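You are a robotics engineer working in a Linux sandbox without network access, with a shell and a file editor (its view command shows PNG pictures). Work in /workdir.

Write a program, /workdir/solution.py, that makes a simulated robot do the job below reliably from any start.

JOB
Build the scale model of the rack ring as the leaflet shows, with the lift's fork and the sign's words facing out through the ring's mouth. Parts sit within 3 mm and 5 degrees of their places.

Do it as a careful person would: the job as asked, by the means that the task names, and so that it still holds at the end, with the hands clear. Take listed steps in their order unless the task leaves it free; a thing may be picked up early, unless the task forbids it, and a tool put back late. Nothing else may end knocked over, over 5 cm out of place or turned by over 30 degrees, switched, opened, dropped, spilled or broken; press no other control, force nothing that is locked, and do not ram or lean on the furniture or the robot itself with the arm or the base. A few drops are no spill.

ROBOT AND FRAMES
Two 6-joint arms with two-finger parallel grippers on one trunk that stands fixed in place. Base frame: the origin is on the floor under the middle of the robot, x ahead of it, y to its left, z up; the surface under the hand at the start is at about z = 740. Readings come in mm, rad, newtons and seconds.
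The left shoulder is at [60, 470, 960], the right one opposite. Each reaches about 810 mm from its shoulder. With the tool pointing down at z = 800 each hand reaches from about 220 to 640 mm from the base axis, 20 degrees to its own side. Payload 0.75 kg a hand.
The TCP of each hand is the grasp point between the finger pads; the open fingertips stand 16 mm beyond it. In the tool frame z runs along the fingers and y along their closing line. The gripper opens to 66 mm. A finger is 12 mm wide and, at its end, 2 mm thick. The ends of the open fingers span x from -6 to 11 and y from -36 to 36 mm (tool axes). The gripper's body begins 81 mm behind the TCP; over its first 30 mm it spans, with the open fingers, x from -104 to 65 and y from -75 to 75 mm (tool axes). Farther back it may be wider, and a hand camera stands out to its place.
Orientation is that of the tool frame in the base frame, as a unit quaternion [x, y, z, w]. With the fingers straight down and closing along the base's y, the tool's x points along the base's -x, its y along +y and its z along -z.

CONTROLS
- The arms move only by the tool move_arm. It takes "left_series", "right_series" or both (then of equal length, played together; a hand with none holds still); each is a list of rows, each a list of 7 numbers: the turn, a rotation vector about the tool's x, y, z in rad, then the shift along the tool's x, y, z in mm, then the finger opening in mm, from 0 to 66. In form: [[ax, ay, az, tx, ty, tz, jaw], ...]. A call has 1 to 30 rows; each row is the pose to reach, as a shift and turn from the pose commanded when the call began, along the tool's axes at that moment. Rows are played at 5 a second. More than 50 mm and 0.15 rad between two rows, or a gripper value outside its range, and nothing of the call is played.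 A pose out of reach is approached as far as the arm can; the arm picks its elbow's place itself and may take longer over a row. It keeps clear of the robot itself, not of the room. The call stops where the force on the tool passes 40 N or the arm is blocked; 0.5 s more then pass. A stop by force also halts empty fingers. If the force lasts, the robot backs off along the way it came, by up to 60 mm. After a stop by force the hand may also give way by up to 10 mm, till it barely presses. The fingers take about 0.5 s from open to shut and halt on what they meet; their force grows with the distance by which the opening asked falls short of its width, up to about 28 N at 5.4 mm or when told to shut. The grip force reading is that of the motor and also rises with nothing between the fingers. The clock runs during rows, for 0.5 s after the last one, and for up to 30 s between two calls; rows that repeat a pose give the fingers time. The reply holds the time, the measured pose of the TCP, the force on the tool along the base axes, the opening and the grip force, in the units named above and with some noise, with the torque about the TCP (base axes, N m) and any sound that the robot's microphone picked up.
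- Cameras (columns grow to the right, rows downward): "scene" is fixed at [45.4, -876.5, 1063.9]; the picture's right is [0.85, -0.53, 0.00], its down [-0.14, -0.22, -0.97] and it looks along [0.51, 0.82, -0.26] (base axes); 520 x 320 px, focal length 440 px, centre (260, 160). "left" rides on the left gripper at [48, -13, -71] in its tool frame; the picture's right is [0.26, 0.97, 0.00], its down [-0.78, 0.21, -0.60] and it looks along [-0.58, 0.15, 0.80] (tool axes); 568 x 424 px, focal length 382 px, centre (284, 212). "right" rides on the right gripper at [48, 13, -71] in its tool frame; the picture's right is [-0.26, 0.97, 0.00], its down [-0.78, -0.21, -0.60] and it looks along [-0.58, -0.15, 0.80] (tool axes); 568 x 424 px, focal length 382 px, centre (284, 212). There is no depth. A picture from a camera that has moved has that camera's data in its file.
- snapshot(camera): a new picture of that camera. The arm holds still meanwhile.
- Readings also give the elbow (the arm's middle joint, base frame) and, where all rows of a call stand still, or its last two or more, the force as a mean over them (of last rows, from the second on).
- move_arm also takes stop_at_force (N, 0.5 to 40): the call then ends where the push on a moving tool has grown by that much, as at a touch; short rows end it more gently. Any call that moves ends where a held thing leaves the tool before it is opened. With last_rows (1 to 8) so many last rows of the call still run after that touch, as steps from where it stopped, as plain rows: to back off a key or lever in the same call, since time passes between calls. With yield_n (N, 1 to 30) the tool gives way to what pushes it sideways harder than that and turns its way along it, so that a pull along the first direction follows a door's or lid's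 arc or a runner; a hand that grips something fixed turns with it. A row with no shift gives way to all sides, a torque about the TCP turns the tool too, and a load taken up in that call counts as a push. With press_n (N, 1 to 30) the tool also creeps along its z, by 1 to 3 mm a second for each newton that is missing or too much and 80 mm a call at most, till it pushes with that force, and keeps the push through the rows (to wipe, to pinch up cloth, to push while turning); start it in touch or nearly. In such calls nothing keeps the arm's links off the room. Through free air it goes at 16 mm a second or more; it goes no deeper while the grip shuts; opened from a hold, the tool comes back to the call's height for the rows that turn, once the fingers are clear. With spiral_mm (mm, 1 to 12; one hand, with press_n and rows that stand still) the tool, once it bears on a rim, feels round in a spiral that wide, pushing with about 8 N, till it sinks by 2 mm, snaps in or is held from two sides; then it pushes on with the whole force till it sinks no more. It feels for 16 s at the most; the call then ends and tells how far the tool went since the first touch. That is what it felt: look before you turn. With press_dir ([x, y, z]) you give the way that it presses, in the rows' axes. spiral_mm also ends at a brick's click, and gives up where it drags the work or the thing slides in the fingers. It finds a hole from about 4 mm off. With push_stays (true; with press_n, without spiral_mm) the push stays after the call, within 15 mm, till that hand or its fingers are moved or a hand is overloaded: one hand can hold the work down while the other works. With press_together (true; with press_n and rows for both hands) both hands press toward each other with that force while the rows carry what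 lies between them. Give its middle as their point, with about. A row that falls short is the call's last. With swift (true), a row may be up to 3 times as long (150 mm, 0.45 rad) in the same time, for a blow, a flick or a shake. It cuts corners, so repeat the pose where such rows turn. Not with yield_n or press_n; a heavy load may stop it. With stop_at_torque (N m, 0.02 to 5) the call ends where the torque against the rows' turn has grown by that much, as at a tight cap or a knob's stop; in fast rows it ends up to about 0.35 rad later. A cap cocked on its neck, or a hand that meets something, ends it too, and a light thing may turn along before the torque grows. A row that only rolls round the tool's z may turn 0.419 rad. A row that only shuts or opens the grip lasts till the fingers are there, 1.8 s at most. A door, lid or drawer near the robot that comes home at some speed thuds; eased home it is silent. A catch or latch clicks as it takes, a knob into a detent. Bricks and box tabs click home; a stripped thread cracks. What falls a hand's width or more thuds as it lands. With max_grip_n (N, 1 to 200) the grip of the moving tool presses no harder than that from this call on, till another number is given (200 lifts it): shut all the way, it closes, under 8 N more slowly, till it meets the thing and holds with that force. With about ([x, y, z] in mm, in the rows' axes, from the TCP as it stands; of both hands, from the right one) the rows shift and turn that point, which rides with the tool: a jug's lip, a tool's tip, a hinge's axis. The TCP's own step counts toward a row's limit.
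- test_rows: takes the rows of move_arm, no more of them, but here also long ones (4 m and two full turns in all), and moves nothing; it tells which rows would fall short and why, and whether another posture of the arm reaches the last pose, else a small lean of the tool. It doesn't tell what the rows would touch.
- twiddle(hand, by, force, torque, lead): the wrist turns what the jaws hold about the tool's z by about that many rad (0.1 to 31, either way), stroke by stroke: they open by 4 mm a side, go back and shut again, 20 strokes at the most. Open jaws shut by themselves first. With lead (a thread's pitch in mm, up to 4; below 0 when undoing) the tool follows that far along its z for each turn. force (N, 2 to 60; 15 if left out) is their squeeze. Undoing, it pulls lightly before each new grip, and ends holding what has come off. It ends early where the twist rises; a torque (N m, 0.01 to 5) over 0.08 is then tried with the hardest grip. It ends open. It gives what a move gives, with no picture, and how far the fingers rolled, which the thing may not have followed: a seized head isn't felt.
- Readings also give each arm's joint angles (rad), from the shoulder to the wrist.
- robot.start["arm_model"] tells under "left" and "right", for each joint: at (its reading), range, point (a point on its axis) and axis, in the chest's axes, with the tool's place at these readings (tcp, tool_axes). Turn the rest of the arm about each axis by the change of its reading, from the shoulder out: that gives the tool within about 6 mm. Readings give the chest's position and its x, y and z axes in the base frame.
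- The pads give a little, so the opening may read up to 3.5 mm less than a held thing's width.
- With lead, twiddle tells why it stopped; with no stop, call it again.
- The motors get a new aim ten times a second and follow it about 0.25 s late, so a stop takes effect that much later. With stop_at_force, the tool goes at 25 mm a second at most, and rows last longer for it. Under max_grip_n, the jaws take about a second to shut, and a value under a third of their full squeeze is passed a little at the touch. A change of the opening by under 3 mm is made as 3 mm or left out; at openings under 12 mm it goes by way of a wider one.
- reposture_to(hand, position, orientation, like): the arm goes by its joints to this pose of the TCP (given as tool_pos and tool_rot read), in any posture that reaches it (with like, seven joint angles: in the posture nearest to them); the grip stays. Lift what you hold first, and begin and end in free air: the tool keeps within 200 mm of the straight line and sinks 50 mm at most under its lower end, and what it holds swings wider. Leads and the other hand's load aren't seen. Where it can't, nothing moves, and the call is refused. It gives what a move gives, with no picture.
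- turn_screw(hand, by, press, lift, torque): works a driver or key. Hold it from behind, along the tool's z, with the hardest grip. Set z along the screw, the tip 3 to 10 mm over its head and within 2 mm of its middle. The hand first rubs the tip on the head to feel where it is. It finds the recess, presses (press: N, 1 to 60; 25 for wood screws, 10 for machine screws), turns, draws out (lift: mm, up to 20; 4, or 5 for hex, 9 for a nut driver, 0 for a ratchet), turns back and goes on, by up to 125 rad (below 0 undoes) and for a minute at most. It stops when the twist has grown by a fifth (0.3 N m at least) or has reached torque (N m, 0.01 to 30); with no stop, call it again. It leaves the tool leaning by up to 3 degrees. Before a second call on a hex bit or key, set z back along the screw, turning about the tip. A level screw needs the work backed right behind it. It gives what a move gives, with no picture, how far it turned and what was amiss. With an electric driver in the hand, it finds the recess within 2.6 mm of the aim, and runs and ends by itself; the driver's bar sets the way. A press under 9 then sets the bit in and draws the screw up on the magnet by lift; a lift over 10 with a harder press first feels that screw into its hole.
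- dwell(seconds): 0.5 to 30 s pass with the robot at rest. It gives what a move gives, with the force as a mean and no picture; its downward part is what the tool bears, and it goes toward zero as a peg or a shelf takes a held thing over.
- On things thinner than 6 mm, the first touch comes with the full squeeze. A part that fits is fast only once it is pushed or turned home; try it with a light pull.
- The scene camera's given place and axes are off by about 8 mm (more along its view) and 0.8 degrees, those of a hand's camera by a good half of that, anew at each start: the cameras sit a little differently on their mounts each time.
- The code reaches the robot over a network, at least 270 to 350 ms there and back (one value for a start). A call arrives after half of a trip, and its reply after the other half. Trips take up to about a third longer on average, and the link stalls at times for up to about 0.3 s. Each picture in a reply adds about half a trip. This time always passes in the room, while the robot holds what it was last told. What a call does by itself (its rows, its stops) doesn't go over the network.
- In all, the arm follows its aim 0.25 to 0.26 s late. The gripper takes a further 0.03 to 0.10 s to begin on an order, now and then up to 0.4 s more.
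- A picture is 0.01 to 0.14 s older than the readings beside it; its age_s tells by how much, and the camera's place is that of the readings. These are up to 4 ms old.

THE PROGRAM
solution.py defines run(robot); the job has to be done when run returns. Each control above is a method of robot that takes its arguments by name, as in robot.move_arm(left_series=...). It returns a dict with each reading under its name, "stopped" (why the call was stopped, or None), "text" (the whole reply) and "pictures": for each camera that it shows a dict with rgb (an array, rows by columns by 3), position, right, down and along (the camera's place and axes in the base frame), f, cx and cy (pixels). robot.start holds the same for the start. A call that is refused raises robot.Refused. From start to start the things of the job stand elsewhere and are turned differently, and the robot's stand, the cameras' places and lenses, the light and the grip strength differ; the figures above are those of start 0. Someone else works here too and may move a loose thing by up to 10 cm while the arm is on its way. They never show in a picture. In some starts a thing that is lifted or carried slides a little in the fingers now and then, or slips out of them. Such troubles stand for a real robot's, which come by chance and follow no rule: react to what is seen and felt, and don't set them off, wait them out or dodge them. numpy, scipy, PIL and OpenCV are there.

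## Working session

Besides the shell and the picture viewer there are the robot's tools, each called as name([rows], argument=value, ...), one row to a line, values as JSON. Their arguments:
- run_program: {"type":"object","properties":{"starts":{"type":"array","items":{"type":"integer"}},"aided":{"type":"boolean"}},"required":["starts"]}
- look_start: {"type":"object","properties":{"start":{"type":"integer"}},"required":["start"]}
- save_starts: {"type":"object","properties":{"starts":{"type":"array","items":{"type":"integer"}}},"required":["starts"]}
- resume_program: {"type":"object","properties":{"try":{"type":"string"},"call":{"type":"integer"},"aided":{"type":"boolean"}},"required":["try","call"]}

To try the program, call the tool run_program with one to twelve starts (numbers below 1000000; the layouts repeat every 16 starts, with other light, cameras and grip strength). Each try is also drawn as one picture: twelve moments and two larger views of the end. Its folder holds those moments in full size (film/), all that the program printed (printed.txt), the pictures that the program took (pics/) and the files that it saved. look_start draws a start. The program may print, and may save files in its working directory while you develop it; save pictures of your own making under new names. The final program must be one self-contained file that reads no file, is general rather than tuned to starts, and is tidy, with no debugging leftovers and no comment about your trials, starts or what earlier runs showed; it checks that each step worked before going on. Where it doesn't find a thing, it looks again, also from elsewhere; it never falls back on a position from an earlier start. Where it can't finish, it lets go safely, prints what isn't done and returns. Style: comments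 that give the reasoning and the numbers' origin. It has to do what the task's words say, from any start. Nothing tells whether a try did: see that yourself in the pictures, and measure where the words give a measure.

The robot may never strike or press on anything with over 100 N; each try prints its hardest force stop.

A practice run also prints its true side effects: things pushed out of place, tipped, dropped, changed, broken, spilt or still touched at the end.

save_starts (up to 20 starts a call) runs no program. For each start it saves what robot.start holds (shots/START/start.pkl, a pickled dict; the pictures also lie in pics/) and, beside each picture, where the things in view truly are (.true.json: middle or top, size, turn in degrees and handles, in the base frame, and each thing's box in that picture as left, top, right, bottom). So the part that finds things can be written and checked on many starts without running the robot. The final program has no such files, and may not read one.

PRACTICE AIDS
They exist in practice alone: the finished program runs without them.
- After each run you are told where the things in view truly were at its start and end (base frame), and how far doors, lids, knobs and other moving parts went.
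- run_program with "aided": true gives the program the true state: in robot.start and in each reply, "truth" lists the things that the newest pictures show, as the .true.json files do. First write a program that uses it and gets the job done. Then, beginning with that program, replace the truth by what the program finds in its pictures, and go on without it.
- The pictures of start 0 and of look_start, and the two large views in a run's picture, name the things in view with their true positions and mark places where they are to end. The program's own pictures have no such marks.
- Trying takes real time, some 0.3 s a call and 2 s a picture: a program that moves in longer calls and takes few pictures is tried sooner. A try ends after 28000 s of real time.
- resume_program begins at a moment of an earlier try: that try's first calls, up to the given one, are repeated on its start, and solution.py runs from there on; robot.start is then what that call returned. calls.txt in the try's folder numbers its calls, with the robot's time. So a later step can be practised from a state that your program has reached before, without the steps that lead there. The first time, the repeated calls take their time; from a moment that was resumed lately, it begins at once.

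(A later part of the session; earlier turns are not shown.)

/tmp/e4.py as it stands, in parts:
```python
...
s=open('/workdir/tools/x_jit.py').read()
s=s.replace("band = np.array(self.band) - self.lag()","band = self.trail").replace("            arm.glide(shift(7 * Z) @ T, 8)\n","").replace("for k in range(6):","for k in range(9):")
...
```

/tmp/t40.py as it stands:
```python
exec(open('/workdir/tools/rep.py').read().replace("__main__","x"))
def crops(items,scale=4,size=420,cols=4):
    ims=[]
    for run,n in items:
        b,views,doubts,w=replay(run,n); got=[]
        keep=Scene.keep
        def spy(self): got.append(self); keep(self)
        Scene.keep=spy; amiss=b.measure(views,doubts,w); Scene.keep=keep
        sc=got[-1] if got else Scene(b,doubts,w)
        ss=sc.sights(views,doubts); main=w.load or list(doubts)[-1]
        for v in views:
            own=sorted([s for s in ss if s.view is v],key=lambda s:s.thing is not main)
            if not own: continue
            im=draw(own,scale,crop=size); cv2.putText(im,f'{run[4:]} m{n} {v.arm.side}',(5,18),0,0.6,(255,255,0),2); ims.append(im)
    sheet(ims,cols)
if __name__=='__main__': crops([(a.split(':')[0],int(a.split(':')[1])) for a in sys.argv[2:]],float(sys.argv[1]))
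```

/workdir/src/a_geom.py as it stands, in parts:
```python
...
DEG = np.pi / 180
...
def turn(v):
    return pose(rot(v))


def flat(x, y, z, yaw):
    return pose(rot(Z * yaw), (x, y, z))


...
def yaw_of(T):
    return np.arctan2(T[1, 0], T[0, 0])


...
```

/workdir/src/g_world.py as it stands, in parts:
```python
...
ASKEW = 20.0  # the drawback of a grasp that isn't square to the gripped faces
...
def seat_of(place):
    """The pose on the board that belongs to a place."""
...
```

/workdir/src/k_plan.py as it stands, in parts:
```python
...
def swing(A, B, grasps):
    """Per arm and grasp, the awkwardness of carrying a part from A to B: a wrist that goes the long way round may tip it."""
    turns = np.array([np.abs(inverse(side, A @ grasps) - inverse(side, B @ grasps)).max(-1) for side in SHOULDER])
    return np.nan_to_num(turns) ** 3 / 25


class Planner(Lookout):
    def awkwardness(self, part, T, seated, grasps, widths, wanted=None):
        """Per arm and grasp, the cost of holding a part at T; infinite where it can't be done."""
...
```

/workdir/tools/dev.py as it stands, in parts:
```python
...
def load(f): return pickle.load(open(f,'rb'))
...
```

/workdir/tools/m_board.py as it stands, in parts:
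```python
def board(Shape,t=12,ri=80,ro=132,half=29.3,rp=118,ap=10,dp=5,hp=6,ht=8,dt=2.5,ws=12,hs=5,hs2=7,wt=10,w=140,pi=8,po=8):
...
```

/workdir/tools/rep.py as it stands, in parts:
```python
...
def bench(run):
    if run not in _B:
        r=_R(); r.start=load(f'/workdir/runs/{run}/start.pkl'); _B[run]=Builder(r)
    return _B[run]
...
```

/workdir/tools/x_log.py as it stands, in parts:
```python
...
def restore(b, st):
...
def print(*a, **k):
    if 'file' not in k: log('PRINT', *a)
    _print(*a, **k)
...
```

```bash
cd /workdir; export OMP_NUM_THREADS=1 OPENBLAS_NUM_THREADS=1; cat > /tmp/t56.py <<'EOF'
exec(open('/workdir/tools/rep.py').read().split("if __name__")[0])
for run in sys.argv[1:]:
  b=bench(run)
  for f in sorted(glob.glob(f'/workdir/runs/{run}/cp_*_sign.pkl'),key=lambda f:int(f.split('cp_')[1].split('_')[0]))[:1]+[f'/workdir/runs/{run}/m_132.pkl']*(run=='042_start34'):
    st=load(f); restore(b,st.get('state',st)); part=b.things['sign']
    for flip in (0,1):
        T=part.T@turn(Z*np.pi*flip)
        ok=part.drawbacks<ASKEW; G,W=part.grasps[ok],part.widths[ok]; seat=b.board.T@seat_of('sign')
        a=b.awkwardness(part,T,False,G,W); e=b.awkwardness(part,seat,True,G,W); s=swing(T,seat,G)
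        tot=a+e+s+part.drawbacks[ok]
        print(run,'%.0f'%(yaw_of(T)/DEG),np.isfinite(a).sum(1),np.isfinite(e).sum(1),np.isfinite(tot).sum(1),[('%.1f+%.1f+%.1f'%(a.flat[i],e.flat[i],s.flat[i]),int(np.degrees(np.arccos(-G[i%len(G)][2,2])))) for i in np.argsort(tot.ravel())[:4]])
EOF
python /tmp/t56.py 042_start34 042_start35 042_start36 042_start37 042_start38 042_start39 042_start46; sed -n '1139,1200p' runs/042_start34/log.txt | grep -v "creep \|slide\|glide" | cut -c1-160 | head -24
```

```text
042_start34 -89 [ 0 16] [58 38] [ 0 16] [('1.9+0.4+0.0', 37), ('1.9+0.5+0.0', 37), ('2.0+0.2+0.0', 45), ('2.1+0.8+0.0', 29)]
042_start34 91 [ 0 16] [58 38] [0 0] [('inf+inf+0.0', 75), ('inf+1.9+0.0', 67), ('inf+0.1+0.0', 59), ('inf+0.1+0.0', 52)]
042_start34 -90 [0 0] [58 38] [0 0] [('inf+inf+0.0', 75), ('inf+1.9+0.0', 67), ('inf+0.1+0.0', 59), ('inf+0.1+0.0', 52)]
042_start34 90 [0 0] [58 38] [0 0] [('inf+inf+0.0', 75), ('inf+1.9+0.0', 67), ('inf+0.1+0.0', 59), ('inf+0.1+0.0', 52)]
042_start35 -90 [ 0 56] [79 42] [ 0 32] [('0.1+0.5+0.0', 37), ('0.1+0.2+0.0', 45), ('0.1+0.6+0.0', 37), ('0.1+0.9+0.0', 29)]
042_start35 90 [ 0 56] [79 42] [0 0] [('inf+2.3+0.0', 75), ('inf+1.6+0.0', 67), ('inf+0.2+0.0', 59), ('inf+0.2+0.0', 52)]
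042_start36 -90 [ 0 69] [41 81] [ 0 64] [('0.1+0.1+0.0', 7), ('0.1+0.2+0.0', 7), ('0.1+0.2+0.0', 0), ('0.1+0.2+0.0', 0)]
042_start36 90 [ 0 69] [41 81] [ 0 45] [('0.1+0.3+0.6', 7), ('0.1+0.2+0.7', 0), ('0.1+0.5+0.4', 14), ('0.1+0.2+0.9', 7)]
042_start37 -90 [ 0 73] [ 6 84] [ 0 57] [('0.1+0.1+0.0', 7), ('0.1+0.1+0.0', 7), ('0.1+0.1+0.0', 0), ('0.1+0.1+0.0', 0)]
042_start37 90 [ 0 73] [ 6 84] [ 0 72] [('0.2+0.1+0.3', 7), ('0.1+0.1+0.4', 0), ('0.2+0.2+0.2', 14), ('0.1+0.1+0.5', 7)]
042_start38 -89 [ 0 69] [69 58] [ 0 48] [('0.2+0.1+0.0', 22), ('0.2+0.2+0.0', 22), ('0.2+0.4+0.0', 14), ('0.2+0.0+0.0', 29)]
042_start38 91 [ 0 69] [69 58] [ 0 21] [('0.4+0.5+0.8', 14), ('0.6+0.2+1.0', 22), ('0.4+1.2+0.7', 7), ('0.4+0.4+1.7', 14)]
042_start39 -90 [ 0 32] [54 37] [ 0 27] [('1.6+0.9+0.0', 37), ('1.7+0.5+0.0', 45), ('1.7+0.6+0.0', 45), ('1.2+0.5+0.0', 37)]
042_start39 90 [ 0 32] [54 37] [0 0] [('inf+2.3+0.0', 75), ('inf+1.5+0.0', 67), ('inf+0.1+0.0', 59), ('inf+0.1+0.0', 52)]
042_start46 -89 [ 0 59] [27 66] [ 0 55] [('0.7+0.2+0.0', 14), ('0.6+0.0+0.0', 22), ('0.7+0.1+0.0', 22), ('0.7+0.2+0.0', 14)]
042_start46 91 [ 0 59] [27 66] [ 0 21] [('1.1+0.9+0.7', 0), ('1.5+0.5+0.8', 7), ('0.8+2.0+0.6', 7), ('1.0+0.9+0.6', 7)]
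[1344 2504s] ======== ADVANCE sign
[1344 2504s] SET DOWN sign [ 480. -280.  740.]
[1345 2509s]   travel right to [ 520.15 -309.65  944.41] miss [-0.23  0.19  0.28 -0.37 -0.82 -0.09] width 1.9
[1347 2511s] m174 AMISS ['sign'] board 0/0.00 [0. 0. 0. 0. 0. 0.] | sign 130/0.02 [ 0.  0. -0.  0.  0.  0.]
[1349 2514s] m175 AMISS ['sign'] board 0/0.00 [0. 0. 0. 0. 0. 0.] | sign 130/0.03 [0. 0. 0. 0. 0. 0.]
[1351 2518s] m176 AMISS ['sign'] board 0/0.00 [0. 0. 0. 0. 0. 0.] | sign 130/0.03 [-0. -0. -0.  0.  0.  0.]
[1364 2539s]   lowered to -5.900362960073835
[1365 2541s]   grip [ 3.  6. 15. 15.] width 14.6 force 0.1 moved [ 0.27  0.01 -0.56  0.96  0.33  0.53]
[1366 2543s] ======== ADVANCE sign
[1366 2543s] PICK sign right cost 1.7 lean 38 at [ 479.64 -280.79  740.  ] spot None
[1367 2545s]   travel right to [ 473.35 -322.26  812.4 ] miss [ 0.02  0.01  0.32 -1.9   1.26 -1.08] width 14.6
[1369 2547s] m177  sign 58/0.87 [ 0.    0.16  1.76  5.65 -9.55 -0.2 ]
[1372 2551s] m178  sign 55/0.86 175/0.84 [-0.01 -0.05 -0.08  0.1  -0.14  0.08]
[1375 2556s]   poised [ 0.43  0.04 -0.28  0.28  0.53  7.14]
[1378 2560s]   home_in depth 0 True creeps 3 off [ 0.91  0.15 -0.05  0.04 -0.02 -0.89]
[1379 2562s]   grip [ 9  3 -3  0  0] width 1.9 force 27.5 moved [ 0.03  0.23 -0.36  0.17  0.04  0.11]
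[1382 2566s] m179  sign 96/0.79 [-0.64  1.2  -0.08 -0.63  0.14 -0.68]
[1382 2566s] INSERT sign sign
[1383 2572s]   travel right to [442.19  50.32 929.13] miss [ 0.5  -0.34 -0.15  2.72  2.26  1.86] width 1.9
[1385 2574s] m180  board 132/0.86 [ 0.01 -0.1   0.05  0.2   0.2  -0.17] | sign 93/0.84 [-0.77 -0.05  0.11  0.01  0.34 -1.01]
[1386 2580s]   travel left to [366.44 118.26 935.52] miss [ 0.18  0.14 -0.12 -1.26 -0.61 -0.75] width 66.0
[1392 2586s] m181  board 187/0.75 135/0.85 [ 0.11 -0.02  0.07  0.27 -0.38 -0.23] | tie beam 251/0.75 78/0.77 [ 0.15  0.47  0.01  0.16 -0.16 -0.37] | sign 117/0.
[1397 2593s] m182  board 187/0.79 107/0.86 [ 0.01  0.02 -0.04  0.    0.47  0.44] | tie beam 218/0.57 68/0.85 [0.03 0.09 0.01 0.04 0.47 0.54] | sign 103/0.82 93/
[1400 2599s]   poised [-0.19  0.05 -0.04  1.03 -1.45  6.44]
```

```bash
cd /workdir; export OMP_NUM_THREADS=1 OPENBLAS_NUM_THREADS=1; sed -n '1100,1122p' runs/042_start34/log.txt | cut -c1-150; python /tmp/t40.py 2.5 042_start34:134 042_start34:135 042_start34:138 042_start34:164 042_start34:165 042_start34:168 042_start34:170 042_start34:174; cat /tmp/t44.py; python /tmp/t44.py 042_start34 134 135 138 150 164 165 168
```

```text
[1296 2409s]   glide miss [-0.32  0.15 -0.01 -0.68 -2.6  -2.94]
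[1297 2411s]   glide miss [ 0.22 -0.25 -0.21  0.99 -0.37  2.29]
[1298 2412s]    slide [-0. -0. -2.] -> [-0.05  0.   -2.54] F [-3.7, -3.7, 0.8] z 880.0
[1298 2412s]   poised [ 0.22  0.12 -0.12 -0.33  1.27 10.37]
[1302 2416s] m163  board 129/0.78 127/0.85 [ 0.07  0.    0.03  0.13 -0.43 -0.11] | tie beam 177/0.76 88/0.77 [ 0.13  0.14  0.11  0.23 -0.37 -0.16] | s
[1303 2422s]   glide miss [-0.23  0.49 -0.21  0.73 -1.11 -2.47]
[1304 2424s]   glide miss [ 0.02  0.04 -0.31 -0.24 -0.92  0.14]
[1305 2425s]    slide [-0. -0. -2.] -> [-0.54  0.1  -2.64] F [-0.7, 0.4, 1.1] z 878.8
[1305 2425s]   poised [-0.26 -0.06 -0.28 -0.87 -0.23  9.35]
[1309 2429s] m164  board 130/0.80 127/0.85 [-0.09  0.04 -0.02 -0.21  0.48  0.04] | tie beam 161/0.76 96/0.63 [-0.16 -0.02 -0.02 -0.06  0.49  0.14] | s
[1310 2435s]     creep [  5.52 -12.8   10.4 ] -> [ 2.99 -9.48 -3.25] F [5.4, 5.4, -1.7] [-0.4   1.55 -0.81 -2.4   2.42 -0.22]
[1311 2436s]     creep [-1.96 -1.96 -2.08] -> [-2.44 -2.7  -2.4 ] F [5.5, 5.4, -2.3] [-0.36  1.32 -0.54  0.68  0.16 -2.72]
[1311 2436s]   home_in depth 2.5 True creeps 2 off [-0.36  1.32 -0.54  0.68  0.16 -2.72]
[1312 2438s]    slide [-0.   -0.   -4.08] -> [ 0.28 -0.33 -0.65] F [5.0, 5.2, -0.3] z 866.3
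[1313 2439s]    slide [-0.18  0.04 -3.53] -> [-0.15 -0.07 -0.49] F [3.5, 4.7, 0.4] z 865.9
[1314 2440s]    slide [-0.12  0.02 -3.14] -> [0.23 0.2  0.08] F [3.4, 3.9, 1.2] z 866.1
[1314 2440s]   lowered to 3.3322390852528088
[1315 2442s]   glide miss [-0.19  0.25  0.13 -0.01 -2.23 -3.59]
[1316 2444s]   glide miss [ 0.19 -0.12 -0.19  1.14  0.38  2.31]
[1317 2445s]    slide [-0. -0. -2.] -> [ 0.21  0.52 -2.15] F [-2.9, -4.1, 1.2] z 886.9
[1317 2445s]   poised [ 0.15  0.21 -0.13 -9.1   3.97 17.32]
[1321 2449s] m165 AMISS ['sign'] board 128/0.81 119/0.83 [0. 0. 0. 0. 0. 0.] | tie beam 154/0.78 103/0.73 [0. 0. 0. 0. 0. 0.] | sign 79/0.28 63/0.32 [
[1325 2457s] m166 AMISS ['sign'] board 128/0.81 118/0.82 [0. 0. 0. 0. 0. 0.] | tie beam 152/0.77 100/0.70 [0. 0. 0. 0. 0. 0.] | sign 79/0.28 67/0.29 [
exec(open('/workdir/tools/eval_held.py').read().split("rows=[]")[0])
run=sys.argv[1]
for n in map(int,sys.argv[2:]):
    m=load(f'/workdir/runs/{run}/m_{n:03d}.pkl'); b,views,doubts,w=replay(run,n); b.measure(views,doubts,w)
    print(n,'err',err(b,w.load,m['truth']) if w.load else None,'q',w.read,'board',b.board.T[:3,3],[(t['name'][:12],t['centre'],t['tilt']) for t in m['truth'] if 'board' in t['name'] or 'rack' in t['name']])
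134 err [-1.36 -4.64 -1.33  1.25] q [0.3  0.95 1.   0.68 0.98 1.58] board [520.93  50.35 740.16] [('model board', [517.0, 51.0, 750.0], 0), ('red footed r', [476.0, 142.0, 812.0], 0), ('rack section', [617.0, 40.0, 806.0], 0), ('rack section', [558.0, -40.0, 806.0], 0), ('rack section', [576.0, 133.0, 806.0], 0), ('green footed', [459.0, -30.0, 812.0], 0)]
135 err [-5.35 -2.5   0.96 -0.03] q [0.89 0.7  1.07 0.29 0.8  2.37] board [520.64  50.3  740.07] [('model board', [517.0, 51.0, 750.0], 0), ('red footed r', [476.0, 142.0, 812.0], 0), ('rack section', [617.0, 40.0, 806.0], 0), ('rack section', [558.0, -40.0, 806.0], 0), ('rack section', [576.0, 133.0, 806.0], 0), ('green footed', [459.0, -30.0, 812.0], 0)]
138 err [-7.04 -2.07  1.75  1.84] q [0.87 0.69 1.2  0.42 0.64 2.25] board [520.7   50.24 740.17] [('model board', [517.0, 51.0, 750.0], 0), ('red footed r', [476.0, 142.0, 812.0], 0), ('rack section', [617.0, 40.0, 806.0], 0), ('rack section', [558.0, -40.0, 806.0], 0), ('rack section', [576.0, 133.0, 806.0], 0), ('green footed', [459.0, -30.0, 812.0], 0)]
150 err [-6.57 -2.34  1.86  2.6 ] q [0.87 0.67 1.26 0.5  0.57 2.17] board [520.89  50.23 740.42] [('model board', [517.0, 51.0, 750.0], 0), ('red footed r', [476.0, 142.0, 812.0], 0), ('rack section', [617.0, 40.0, 806.0], 0), ('rack section', [558.0, -40.0, 806.0], 0), ('rack section', [576.0, 133.0, 806.0], 0), ('green footed', [458.0, -30.0, 812.0], 0)]
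164 err None q [0.83 0.65 1.37 0.92 0.5  1.76] board [520.93  50.27 740.37] [('model board', [517.0, 51.0, 750.0], 0), ('red footed r', [476.0, 142.0, 812.0], 0), ('rack section', [617.0, 40.0, 806.0], 0), ('rack section', [558.0, -40.0, 806.0], 0), ('rack section', [576.0, 133.0, 806.0], 0), ('green footed', [458.0, -30.0, 812.0], 0)]
165 err None q [0.82 0.64 1.31 0.78 0.58 1.9 ] board [520.93  50.27 740.37] [('model board', [517.0, 51.0, 750.0], 0), ('red footed r', [476.0, 142.0, 812.0], 0), ('rack section', [617.0, 40.0, 806.0], 0), ('rack section', [558.0, -40.0, 806.0], 0), ('rack section', [576.0, 133.0, 806.0], 0), ('green footed', [458.0, -30.0, 812.0], 0)]
168 err None q [0.86 0.75 0.95 0.3  0.98 1.88] board [520.93  50.27 740.37] [('model board', [517.0, 51.0, 750.0], 0), ('red footed r', [476.0, 142.0, 812.0], 0), ('rack section', [617.0, 40.0, 806.0], 0), ('rack section', [558.0, -40.0, 806.0], 0), ('rack section', [576.0, 133.0, 806.0], 0), ('green footed', [458.0, -30.0, 812.0], 0)]
```

View /workdir/view/a.png

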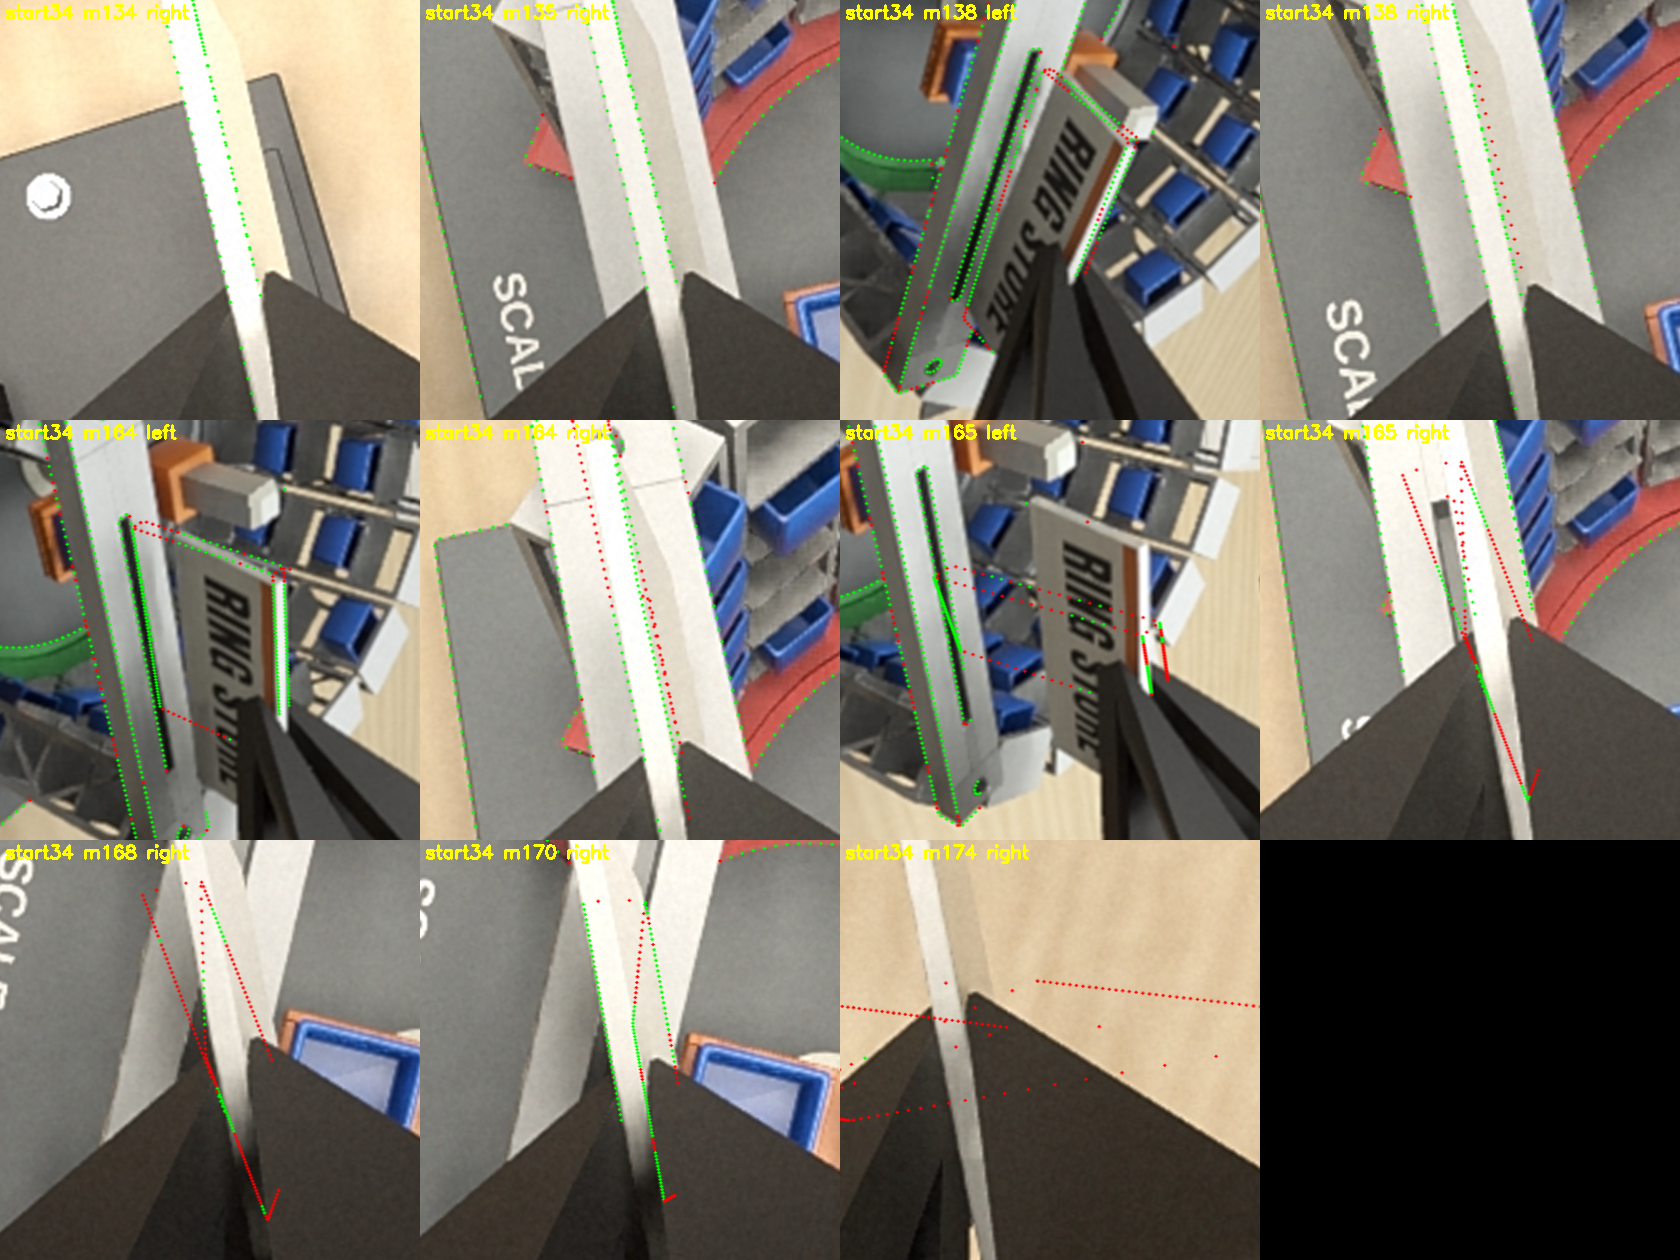

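```bash
cd /workdir; wc -l src/*; cat tools/mk.sh; cat src/a_geom.py src/e_fit.py
```

```text
    97 src/a_geom.py
    94 src/b_kin.py
   134 src/c_shape.py
   191 src/d_parts.py
   320 src/e_fit.py
    59 src/f_find.py
   188 src/g_world.py
   199 src/h_arm.py
   145 src/i_bench.py
   377 src/j_look.py
   152 src/k_plan.py
   402 src/l_build.py
  2358 total
#!/bin/bash
# builds solution.py from the sources, plus any extra files given
cd /workdir; cat src/*.py "$@" > solution.py; python -c "import ast;ast.parse(open('/workdir/solution.py').read())"
import collections
import functools
import itertools

import cv2
import numpy as np
from scipy import fft
from scipy.linalg import block_diag
from scipy.optimize import least_squares
from scipy.sparse.csgraph import shortest_path
from scipy.spatial import ConvexHull, cKDTree
from scipy.spatial.transform import Rotation

# ======================================================================================
# Poses: 4 x 4 matrices, millimetres and radians
# ======================================================================================

DEG = np.pi / 180
X, Y, Z = np.eye(3)
TABLE = 740.0  # height of the table top, from the task


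def pose(R=np.eye(3), p=(0, 0, 0)):
    T = np.zeros(np.broadcast_shapes(np.shape(R)[:-2], np.shape(p)[:-1]) + (4, 4))
    T[..., :3, :3], T[..., :3, 3], T[..., 3, 3] = R, p, 1
    return T


def rot(v):
    """Rotation matrix of a rotation vector."""
    return cv2.Rodrigues(np.asarray(v, float))[0]


def rotvec(R):
    return Rotation.from_matrix(R).as_rotvec()


def shift(*p):
    return pose(p=p if len(p) == 3 else p[0])


def turn(v):
    return pose(rot(v))


def flat(x, y, z, yaw):
    return pose(rot(Z * yaw), (x, y, z))


def changes(rows):
    """Poses from rows of three turns (degrees) and three shifts."""
    return pose(Rotation.from_rotvec(rows[:, :3] * DEG).as_matrix(), rows[:, 3:])


def inv(T):
    back = T[..., :3, :3].swapaxes(-1, -2)
    return pose(back, -(back @ T[..., :3, 3:])[..., 0])


def carry(T, P):
    """Points P, given in the frame T (or in each of several frames), in T's parent frame."""
    return np.asarray(P, float) @ T[..., :3, :3].swapaxes(-1, -2) + (T[..., None, :3, 3] if T.ndim > 2 else T[:3, 3])


def nudged(T, d):
    """T turned about its own origin by d[:3] and shifted by d[3:], both in its parent's axes."""
    return pose(rot(d[:3]) @ T[:3, :3], T[:3, 3] + d[3:])


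def gap(A, B):
    """The d for which nudged(B, d) is A."""
    turns = rotvec(A[..., :3, :3] @ B[..., :3, :3].swapaxes(-1, -2))
    return np.concatenate([turns, A[..., :3, 3] - B[..., :3, 3]], -1)


def norm(v):
    return np.sqrt(np.einsum("...i,...i", v, v))


def unit(v):
    v = np.asarray(v, float)
    return v / np.maximum(norm(v), 1e-9)[..., None]


def yaw_of(T):
    return np.arctan2(T[1, 0], T[0, 0])


def grid(*axes):
    return np.array(list(itertools.product(*axes)), float)


def within(most, step):
    """Evenly spaced values from -most to most, with 0 among them."""
    return np.linspace(-most, most, 1 + 2 * int(np.ceil(most / step)))


# ======================================================================================
# Fitting shapes to pictures by their edges
# ======================================================================================

MODEL_ERROR = 0.07  # mm by which a modelled edge may be off


class Var:
    """A pose that a fit may change, with what is known of it beforehand.

    spread is the doubt in its three turns (degrees) and its three shifts (mm); None holds it fixed."""

    def __init__(self, T, spread=None):
        self.T, self.prior, self.spread, self.free = T, T, spread, spread is not None
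        if self.free:
            self.info = np.diag((np.asarray(spread) * np.repeat([DEG, 1], 3)) ** -2)


def product(chain):
    T = np.eye(4)
    for var in chain:
        T = T @ var.T
    return T


def leverage(chain, P, direction, index):
    """How far the nudges of a chain's free Vars move world points along the given directions."""
    J, parent = np.zeros((len(P), 6 * len(index))), np.eye(4)
    for var in chain:
        here = parent @ var.T
        if var in index:
            k, R = 6 * index[var], parent[:3, :3]
            J[:, k:k + 6] += np.c_[np.cross(P - here[:3, 3], direction) @ R, direction @ R]
        parent = here
    return J


def soften(edges, blur):
    """Blur a field of edges so that a lone edge keeps its size, and no crowd of them passes 1."""
    pairs = np.ascontiguousarray(edges, np.complex64)[..., None].view(np.float32)
    soft = cv2.GaussianBlur(pairs, (0, 0), blur).view(np.complex64)[..., 0] * blur * 2.5
    return soft / np.maximum(np.abs(soft), 1)


class Picture:
    """One picture, with its gradients in brightness and two colour differences."""

    # Colour differences are weighted up: white parts on pale wood differ mostly in hue.
    MIX = np.array([[0.333, 0.333, 0.333], [0.7, -0.7, 0], [0.5, 0.5, -1.0]], np.float32)

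    def __init__(self, shot):
        self.rgb = np.asarray(shot["rgb"], np.uint8)
        self.f, self.c = float(shot["f"]), np.array([shot["cx"], shot["cy"]]) - 0.5
        axes = np.c_[shot["right"], shot["down"], shot["along"]]
        self.given = pose(Rotation.from_matrix(axes).as_matrix(), shot["position"])
        self.size = np.array(self.rgb.shape[1::-1])
        image = cv2.GaussianBlur(self.rgb.astype(np.float32) @ self.MIX.T, (0, 0), 0.6)
        self.gx = cv2.Sobel(image, -1, 1, 0, scale=1 / 8)
        self.gy = cv2.Sobel(image, -1, 0, 1, scale=1 / 8)
        self.grain = max(0.7, float(np.percentile(np.hypot(norm(self.gx), norm(self.gy)), 40)))
        self.glare = cv2.erode(cv2.blur(self.rgb[..., 1], (3, 3)), np.ones((5, 5))) > 245  # white shows no edge here
        self.fields = {}

    def thin(self):
        """Edges, one pixel wide, as numbers of size up to 1 whose angle is twice their normal's.

        Summed along a shape's edges, true edges then add up while clutter cancels out."""
        g = (self.gx * self.gx - self.gy * self.gy).sum(2) + 2j * (self.gx * self.gy).sum(2)
        full, angle = np.sqrt(np.abs(g)).astype(np.float32), np.angle(g).astype(np.float32) / 2
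        rows, columns = np.indices(full.shape, np.float32)
        size = np.maximum(full - 1.8 * self.grain, 0)
        for sign in (1, -1):
            size *= full >= cv2.remap(full, columns + sign * np.cos(angle), rows + sign * np.sin(angle), cv2.INTER_LINEAR)
        return size / (size + 2) * np.exp(2j * angle)

    def field(self, blur):
        if blur not in self.fields:
            self.fields[blur] = np.pad(soften(self.thin, blur), 1)
        return self.fields[blur]

    def agreement(self, uv, normal, blur):
        """From -1 to 1: how well the picture shows an edge with this normal at these pixels."""
        at = np.clip(np.rint(uv).astype(int) + 1, 0, self.size + 1)
        return (self.field(blur)[at[..., 1], at[..., 0]] * (normal[..., 0] - 1j * normal[..., 1]) ** 2).real

    def project(self, P):
        """Pixels of points given in the camera's frame."""
        return self.f * P[..., :2] / np.maximum(P[..., 2:], 1.0) + self.c

    def inside(self, uv, margin=2):
        return ((uv > margin) & (uv < self.size - 1 - margin)).all(-1)

    def edges_near(self, uv, normal, reach, most=4):
        """The strongest edges across each normal: their offsets (px) and their credibility (0 to 1)."""
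        steps = np.arange(-reach - 1, reach + 2)
        along = normal[:, ::-1] * [-1, 1]
        across, askew = 0, 0
        for side in (-1.2, 0, 1.2):  # a short stretch of the edge evens out grain and jags
            at = (uv + side * along)[:, None] + steps[:, None] * normal[:, None]
            gx, gy = (cv2.remap(g, at.astype(np.float32), None, cv2.INTER_CUBIC) for g in (self.gx, self.gy))
            across = across + (gx * normal[:, :1, None] + gy * normal[:, 1:, None]) / 3
            askew = askew + (gx * along[:, :1, None] + gy * along[:, 1:, None]) / 3
        across, askew = norm(across), norm(askew)[:, 1:-1]
        before, here, after = across[:, :-2], across[:, 1:-1], across[:, 2:]
        peak = (here >= before) & (here > after)
        offset = steps[1:-1] + 0.5 * (after - before) / np.maximum(2 * here - before - after, 1e-6)
        strength = np.maximum(here - 2 * askew - 1.2 * self.grain, 0) * peak
        # Sharpening leaves a faint echo beside each strong edge.
        strength *= here > 0.3 * cv2.dilate(here.astype(np.float32), np.ones((1, 7)))
        best = np.argsort(-strength, 1)[:, :most]
        strength = np.take_along_axis(strength, best, 1)
        return np.take_along_axis(offset, best, 1).clip(-reach - 1, reach + 1), strength / (strength + 3.0)


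class Sight:
    """One shape in one picture. Camera and shape are each placed by a chain of Vars."""

    def __init__(self, picture, camera, shape, chain, blockers=()):
        self.picture, self.camera, self.shape, self.chain = picture, camera, shape, chain
        self.blockers = blockers  # blockers: (shape, chain, mm to grow it by)

    def relative(self):
        return inv(product(self.camera)) @ product(self.chain)

    def unhidden(self, eye, P, keep):
        keep = keep[~self.shape.hides(eye, P[keep], -self.shape.plump)]
        here = product(self.chain)
        for other, chain, grow in self.blockers:
            if len(keep):
                to_other = inv(product(chain)) @ here
                keep = keep[~other.hides(carry(to_other, eye), carry(to_other, P[keep]), grow)]
        return keep

    def choose(self, margin=2):
        """Pick the edge points that can be seen, and weigh them by the length of edge they stand for."""
        shape, picture, M = self.shape, self.picture, self.relative()
        eye, P = inv(M)[:3, 3], carry(M, shape.P)
        facing = np.einsum("nkd,nd->nk", shape.faces, eye - shape.P)
        keep = np.flatnonzero((P[:, 2] > 15) & picture.inside(picture.project(P), margin) & (facing.prod(1) <= 0))
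        keep = self.unhidden(eye, shape.P, keep)
        uv = picture.project(P[keep])
        along = picture.project(carry(M, shape.P[keep] + 0.1 * shape.step[keep])) - uv
        length, along = 10 * norm(along), unit(along)
        weight = shape.weight[keep] * np.minimum(length / 4, 1)
        if len(keep) > 1:  # two edges within 2.5 px blur into one that lies at neither
            i, j = cKDTree(uv).query_pairs(4.0, output_type="ndarray").T
            apart = np.abs(cross2(along[i], uv[j] - uv[i]))
            close = (np.abs(cross2(along[i], along[j])) < 0.25) & (apart > 0.35) & (apart < 2.5)
            close &= shape.edge[keep[i]] != shape.edge[keep[j]]
            weight[np.unique(np.r_[i[close], j[close]])] *= 0.25
        self.keep, self.uv, self.weight = keep, uv, weight
        self.normal = along[:, ::-1] * [1, -1]

    def measure(self, reach):
        self.choose()
        self.offset = self.credit = np.zeros((0, 4))
        if len(self.keep):
            self.offset, self.credit = self.picture.edges_near(self.uv, self.normal, reach)

    def leave_to(self, rival):
        """Pass over the edges that another shape accounts for better, like a painted field's round a section's foot."""
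        if len(self.keep) and len(rival.keep):
            spots = self.uv[:, None] + self.offset[..., None] * self.normal[:, None]
            far, k = cKDTree(rival.uv).query(spots)
            across = np.abs(((spots - rival.uv[k]) * rival.normal[k]).sum(-1))
            alike = np.abs(cross2(self.normal[:, None], rival.normal[k])) < 0.3
            self.credit = self.credit * ~(alike & (far < 8) & (across < np.minimum(2, np.abs(self.offset))))

    def errors(self, blur):
        """Per point: how far (px) the matching edge lies along the normal, and how sure the match is."""
        uv = self.picture.project(carry(self.relative(), self.shape.P[self.keep]))
        miss = self.offset - ((uv - self.uv) * self.normal).sum(1)[:, None]
        like = self.credit * np.exp(-0.5 * (miss / blur) ** 2)
        total = like.sum(1)
        return (like * miss).sum(1) / (total + 1e-9), total / (total + 0.12)

    def equations(self, index, sure, noise):
        """The px that each free Var's nudges move the points across their edges, and the points' weights."""
        C = product(self.camera)
        P = carry(product(self.chain), self.shape.P[self.keep])
        Pc = carry(inv(C), P)
        slope = np.c_[self.normal, -(self.normal * Pc[:, :2]).sum(1) / Pc[:, 2]] * self.picture.f / Pc[:, 2:]
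        slope = slope @ C[:3, :3].T
        # Points of one edge share its errors, the picture's and the model's, so a long edge counts less than its points.
        w, edge = self.weight * sure, self.shape.edge[self.keep]
        w = w / (noise ** 2 + np.bincount(edge, w)[edge] * (noise ** 2 / 12 + (MODEL_ERROR * self.picture.f / Pc[:, 2]) ** 2))
        return leverage(self.chain, P, slope, index) - leverage(self.camera, P, slope, index), w

    def colours(self):
        """For each coloured patch in view, its colour and whether the picture shows it there."""
        M, seen = self.relative(), []
        eye = inv(M)[:3, 3]
        P = np.array([p for _, p, _ in self.shape.patches]).reshape(-1, 3)
        uv = self.picture.project(carry(M, P))
        for k in self.unhidden(eye, P, np.flatnonzero(self.picture.inside(uv))):
            colour, point, normal = self.shape.patches[k]
            if unit(eye - point) @ normal > 0.25:
                rgb = cv2.getRectSubPix(self.picture.rgb, (3, 3), tuple(uv[k])).mean((0, 1))
                seen.append((colour, is_colour(colour, rgb)))
        return seen


def is_colour(name, rgb):
    """Told mostly by hue, with wide limits, as exposure and colour cast vary a lot."""
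    hue, saturation, value = cv2.cvtColor(np.float32([[rgb]]), cv2.COLOR_RGB2HSV)[0, 0]
    return {"red": (hue < 16 or hue > 335) and saturation > 0.22, "orange": 10 < hue < 48 and saturation > 0.45,
            "green": 85 < hue < 170 and saturation > 0.15, "blue": 195 < hue < 250 and saturation > 0.3,
            "grey": saturation < 0.25, "pale": saturation < 0.25 and value > 50, "dark": saturation < 0.3 and value < 190}[name]


def cross2(a, b):
    return a[..., 0] * b[..., 1] - a[..., 1] * b[..., 0]


def free_vars(sights):
    return {v: k for k, v in enumerate(dict.fromkeys(v for s in sights for v in s.camera + s.chain if v.free))}


def fit(sights, reaches):
    """Move the free Vars till the shapes' edges lie on the pictures' edges; returns their covariance.

    Every point is drawn softly to all edges near it, and the softness shrinks with the reach (px)."""
    index = free_vars(sights)
    if not index:
        return None
    for reach in reaches:
        for s in sights:
            s.measure(reach)
        for s, rival in itertools.permutations(sights, 2):
            if s.picture is rival.picture:
                s.leave_to(rival)
        for blur in np.geomspace(reach / 2, max(reach / 5, 0.6), 4):
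            H = block_diag(*(v.info for v in index))
            g = H @ np.concatenate([gap(v.prior, v.T) for v in index])
            for s in sights:
                if len(s.keep):
                    miss, sure = s.errors(blur)
                    J, w = s.equations(index, sure, 0.6 * blur)
                    H += J.T @ (w[:, None] * J)
                    g += J.T @ (w * miss)
            for v, step in zip(index, np.linalg.solve(H, g).reshape(-1, 6)):
                v.T = nudged(v.T, step)
    return np.linalg.inv(H)


def support(sights):
    """How many points' worth of edge should show, and the share of it that does."""
    due = found = 0.0
    for s in sights:
        s.measure(3)
        sure, glare = s.errors(0.9)[1], s.picture.glare[tuple(np.rint(s.uv).astype(int).T[::-1])]
        due, found = due + s.weight @ np.where(glare, 0.25 + 0.75 * sure, 1), found + s.weight @ sure
    return due, found / (due + 1e-9)


def colour_match(sights, unseen=1.0):
    """The share of patches that look right, for the colour that does worst; `unseen` where none is in view."""
    seen = [patch for s in sights for patch in s.colours()]
    return min((np.mean([right for name, right in seen if name == colour]) for colour, _ in seen), default=unseen)


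def scan(sights, moves, blur, margin=-20):
    """How well the pictures would fit if the shape were moved so (poses in its own frame)."""
    score = np.zeros(len(moves))
    for s in sights:
        s.choose(margin)
        every = 1 + len(s.keep) // 100
        P, step, weight = s.shape.P[s.keep[::every]], s.shape.step[s.keep[::every]], s.weight[::every] * every
        for k in range(0, len(moves), 4000):
            M = s.relative() @ moves[k:k + 4000]
            uv = s.picture.project(carry(M, P))
            along = unit(s.picture.project(carry(M, P + 0.1 * step)) - uv)
            score[k:k + 4000] += s.picture.agreement(uv, along[..., ::-1] * [1, -1], blur) @ weight
    return score


def jog(var, sights, rank):
    """Try a shape's Var all over its wide doubts (2.5 mm or degrees and more), so that a fit begins at the right edges.

    With a rank over 0, so many better peaks are passed over; with None it stays as it is."""
    if rank is None or not sights:
        return
    chain, pitch = sights[0].chain, np.repeat([1.2 / sights[0].shape.radius / DEG, 1.2], 3)
    rows = grid(*(within(1.6 * doubt, step) if doubt >= 2.5 else [0] for doubt, step in zip(var.spread, pitch)))
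    tried, rest = changes(rows), product(chain[chain.index(var) + 1:])
    tried = pose(tried[:, :3, :3] @ var.T[:3, :3], var.T[:3, 3] + rows[:, 3:])
    score = scan(sights, inv(var.T @ rest) @ tried @ rest, 2.5) / (sum(s.weight.sum() for s in sights) + 10)
    score -= 0.015 * norm(rows / var.spread) ** 2
    for _ in range(rank):
        score[np.abs((rows - rows[score.argmax()]) / pitch).max(1) < 2.5] = -np.inf
    var.T = tried[score.argmax()] if np.isfinite(score.max()) else var.T


def aim_search(sights, turn_by, roll_by, blur=2.0, most=3):
    """The likeliest turns of the camera (up to so many rad) that bring the shapes onto the picture's edges."""
    for s in sights:
        s.choose()
    if sum(len(s.keep) for s in sights) < 5:
        return []
    picture, camera = sights[0].picture, product(sights[0].camera)
    P = np.vstack([carry(s.relative(), s.shape.P[s.keep]) for s in sights])
    normal, weight = np.vstack([s.normal for s in sights]), np.hstack([s.weight for s in sights])
    some = np.linspace(0, len(P) - 1, min(len(P), 260)).astype(int)
    P, normal, weight = P[some], normal[some], weight[some]
    pitch = 1.5 * blur / picture.f
    spread = np.sqrt(np.mean(norm(picture.project(P) - picture.project(P).mean(0)) ** 2)) + 1
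    pans = np.arange(-turn_by, turn_by + 1e-9, pitch)
    rolls = np.linspace(-roll_by, roll_by, 1 + 2 * int(np.ceil(roll_by * spread / (1.5 * blur))))
    axis = unit(P.mean(0))
    across = unit(np.cross(Y, axis))
    turns = Rotation.from_rotvec(grid(pans, pans) @ np.array([across, np.cross(axis, across)])).as_matrix()
    score = np.array([picture.agreement(picture.project((P @ rot(axis * roll).T) @ turns.transpose(0, 2, 1)),
                                        normal, blur) @ weight for roll in rolls])
    best = score.max(0).reshape(len(pans), -1).astype(np.float32)
    peaks = np.flatnonzero(best == cv2.dilate(best, np.ones((5, 5))))
    peaks = peaks[np.argsort(-best.flat[peaks])][:most]
    return [camera @ pose((turns[k] @ rot(axis * rolls[score[:, k].argmax()])).T) for k in peaks]
```

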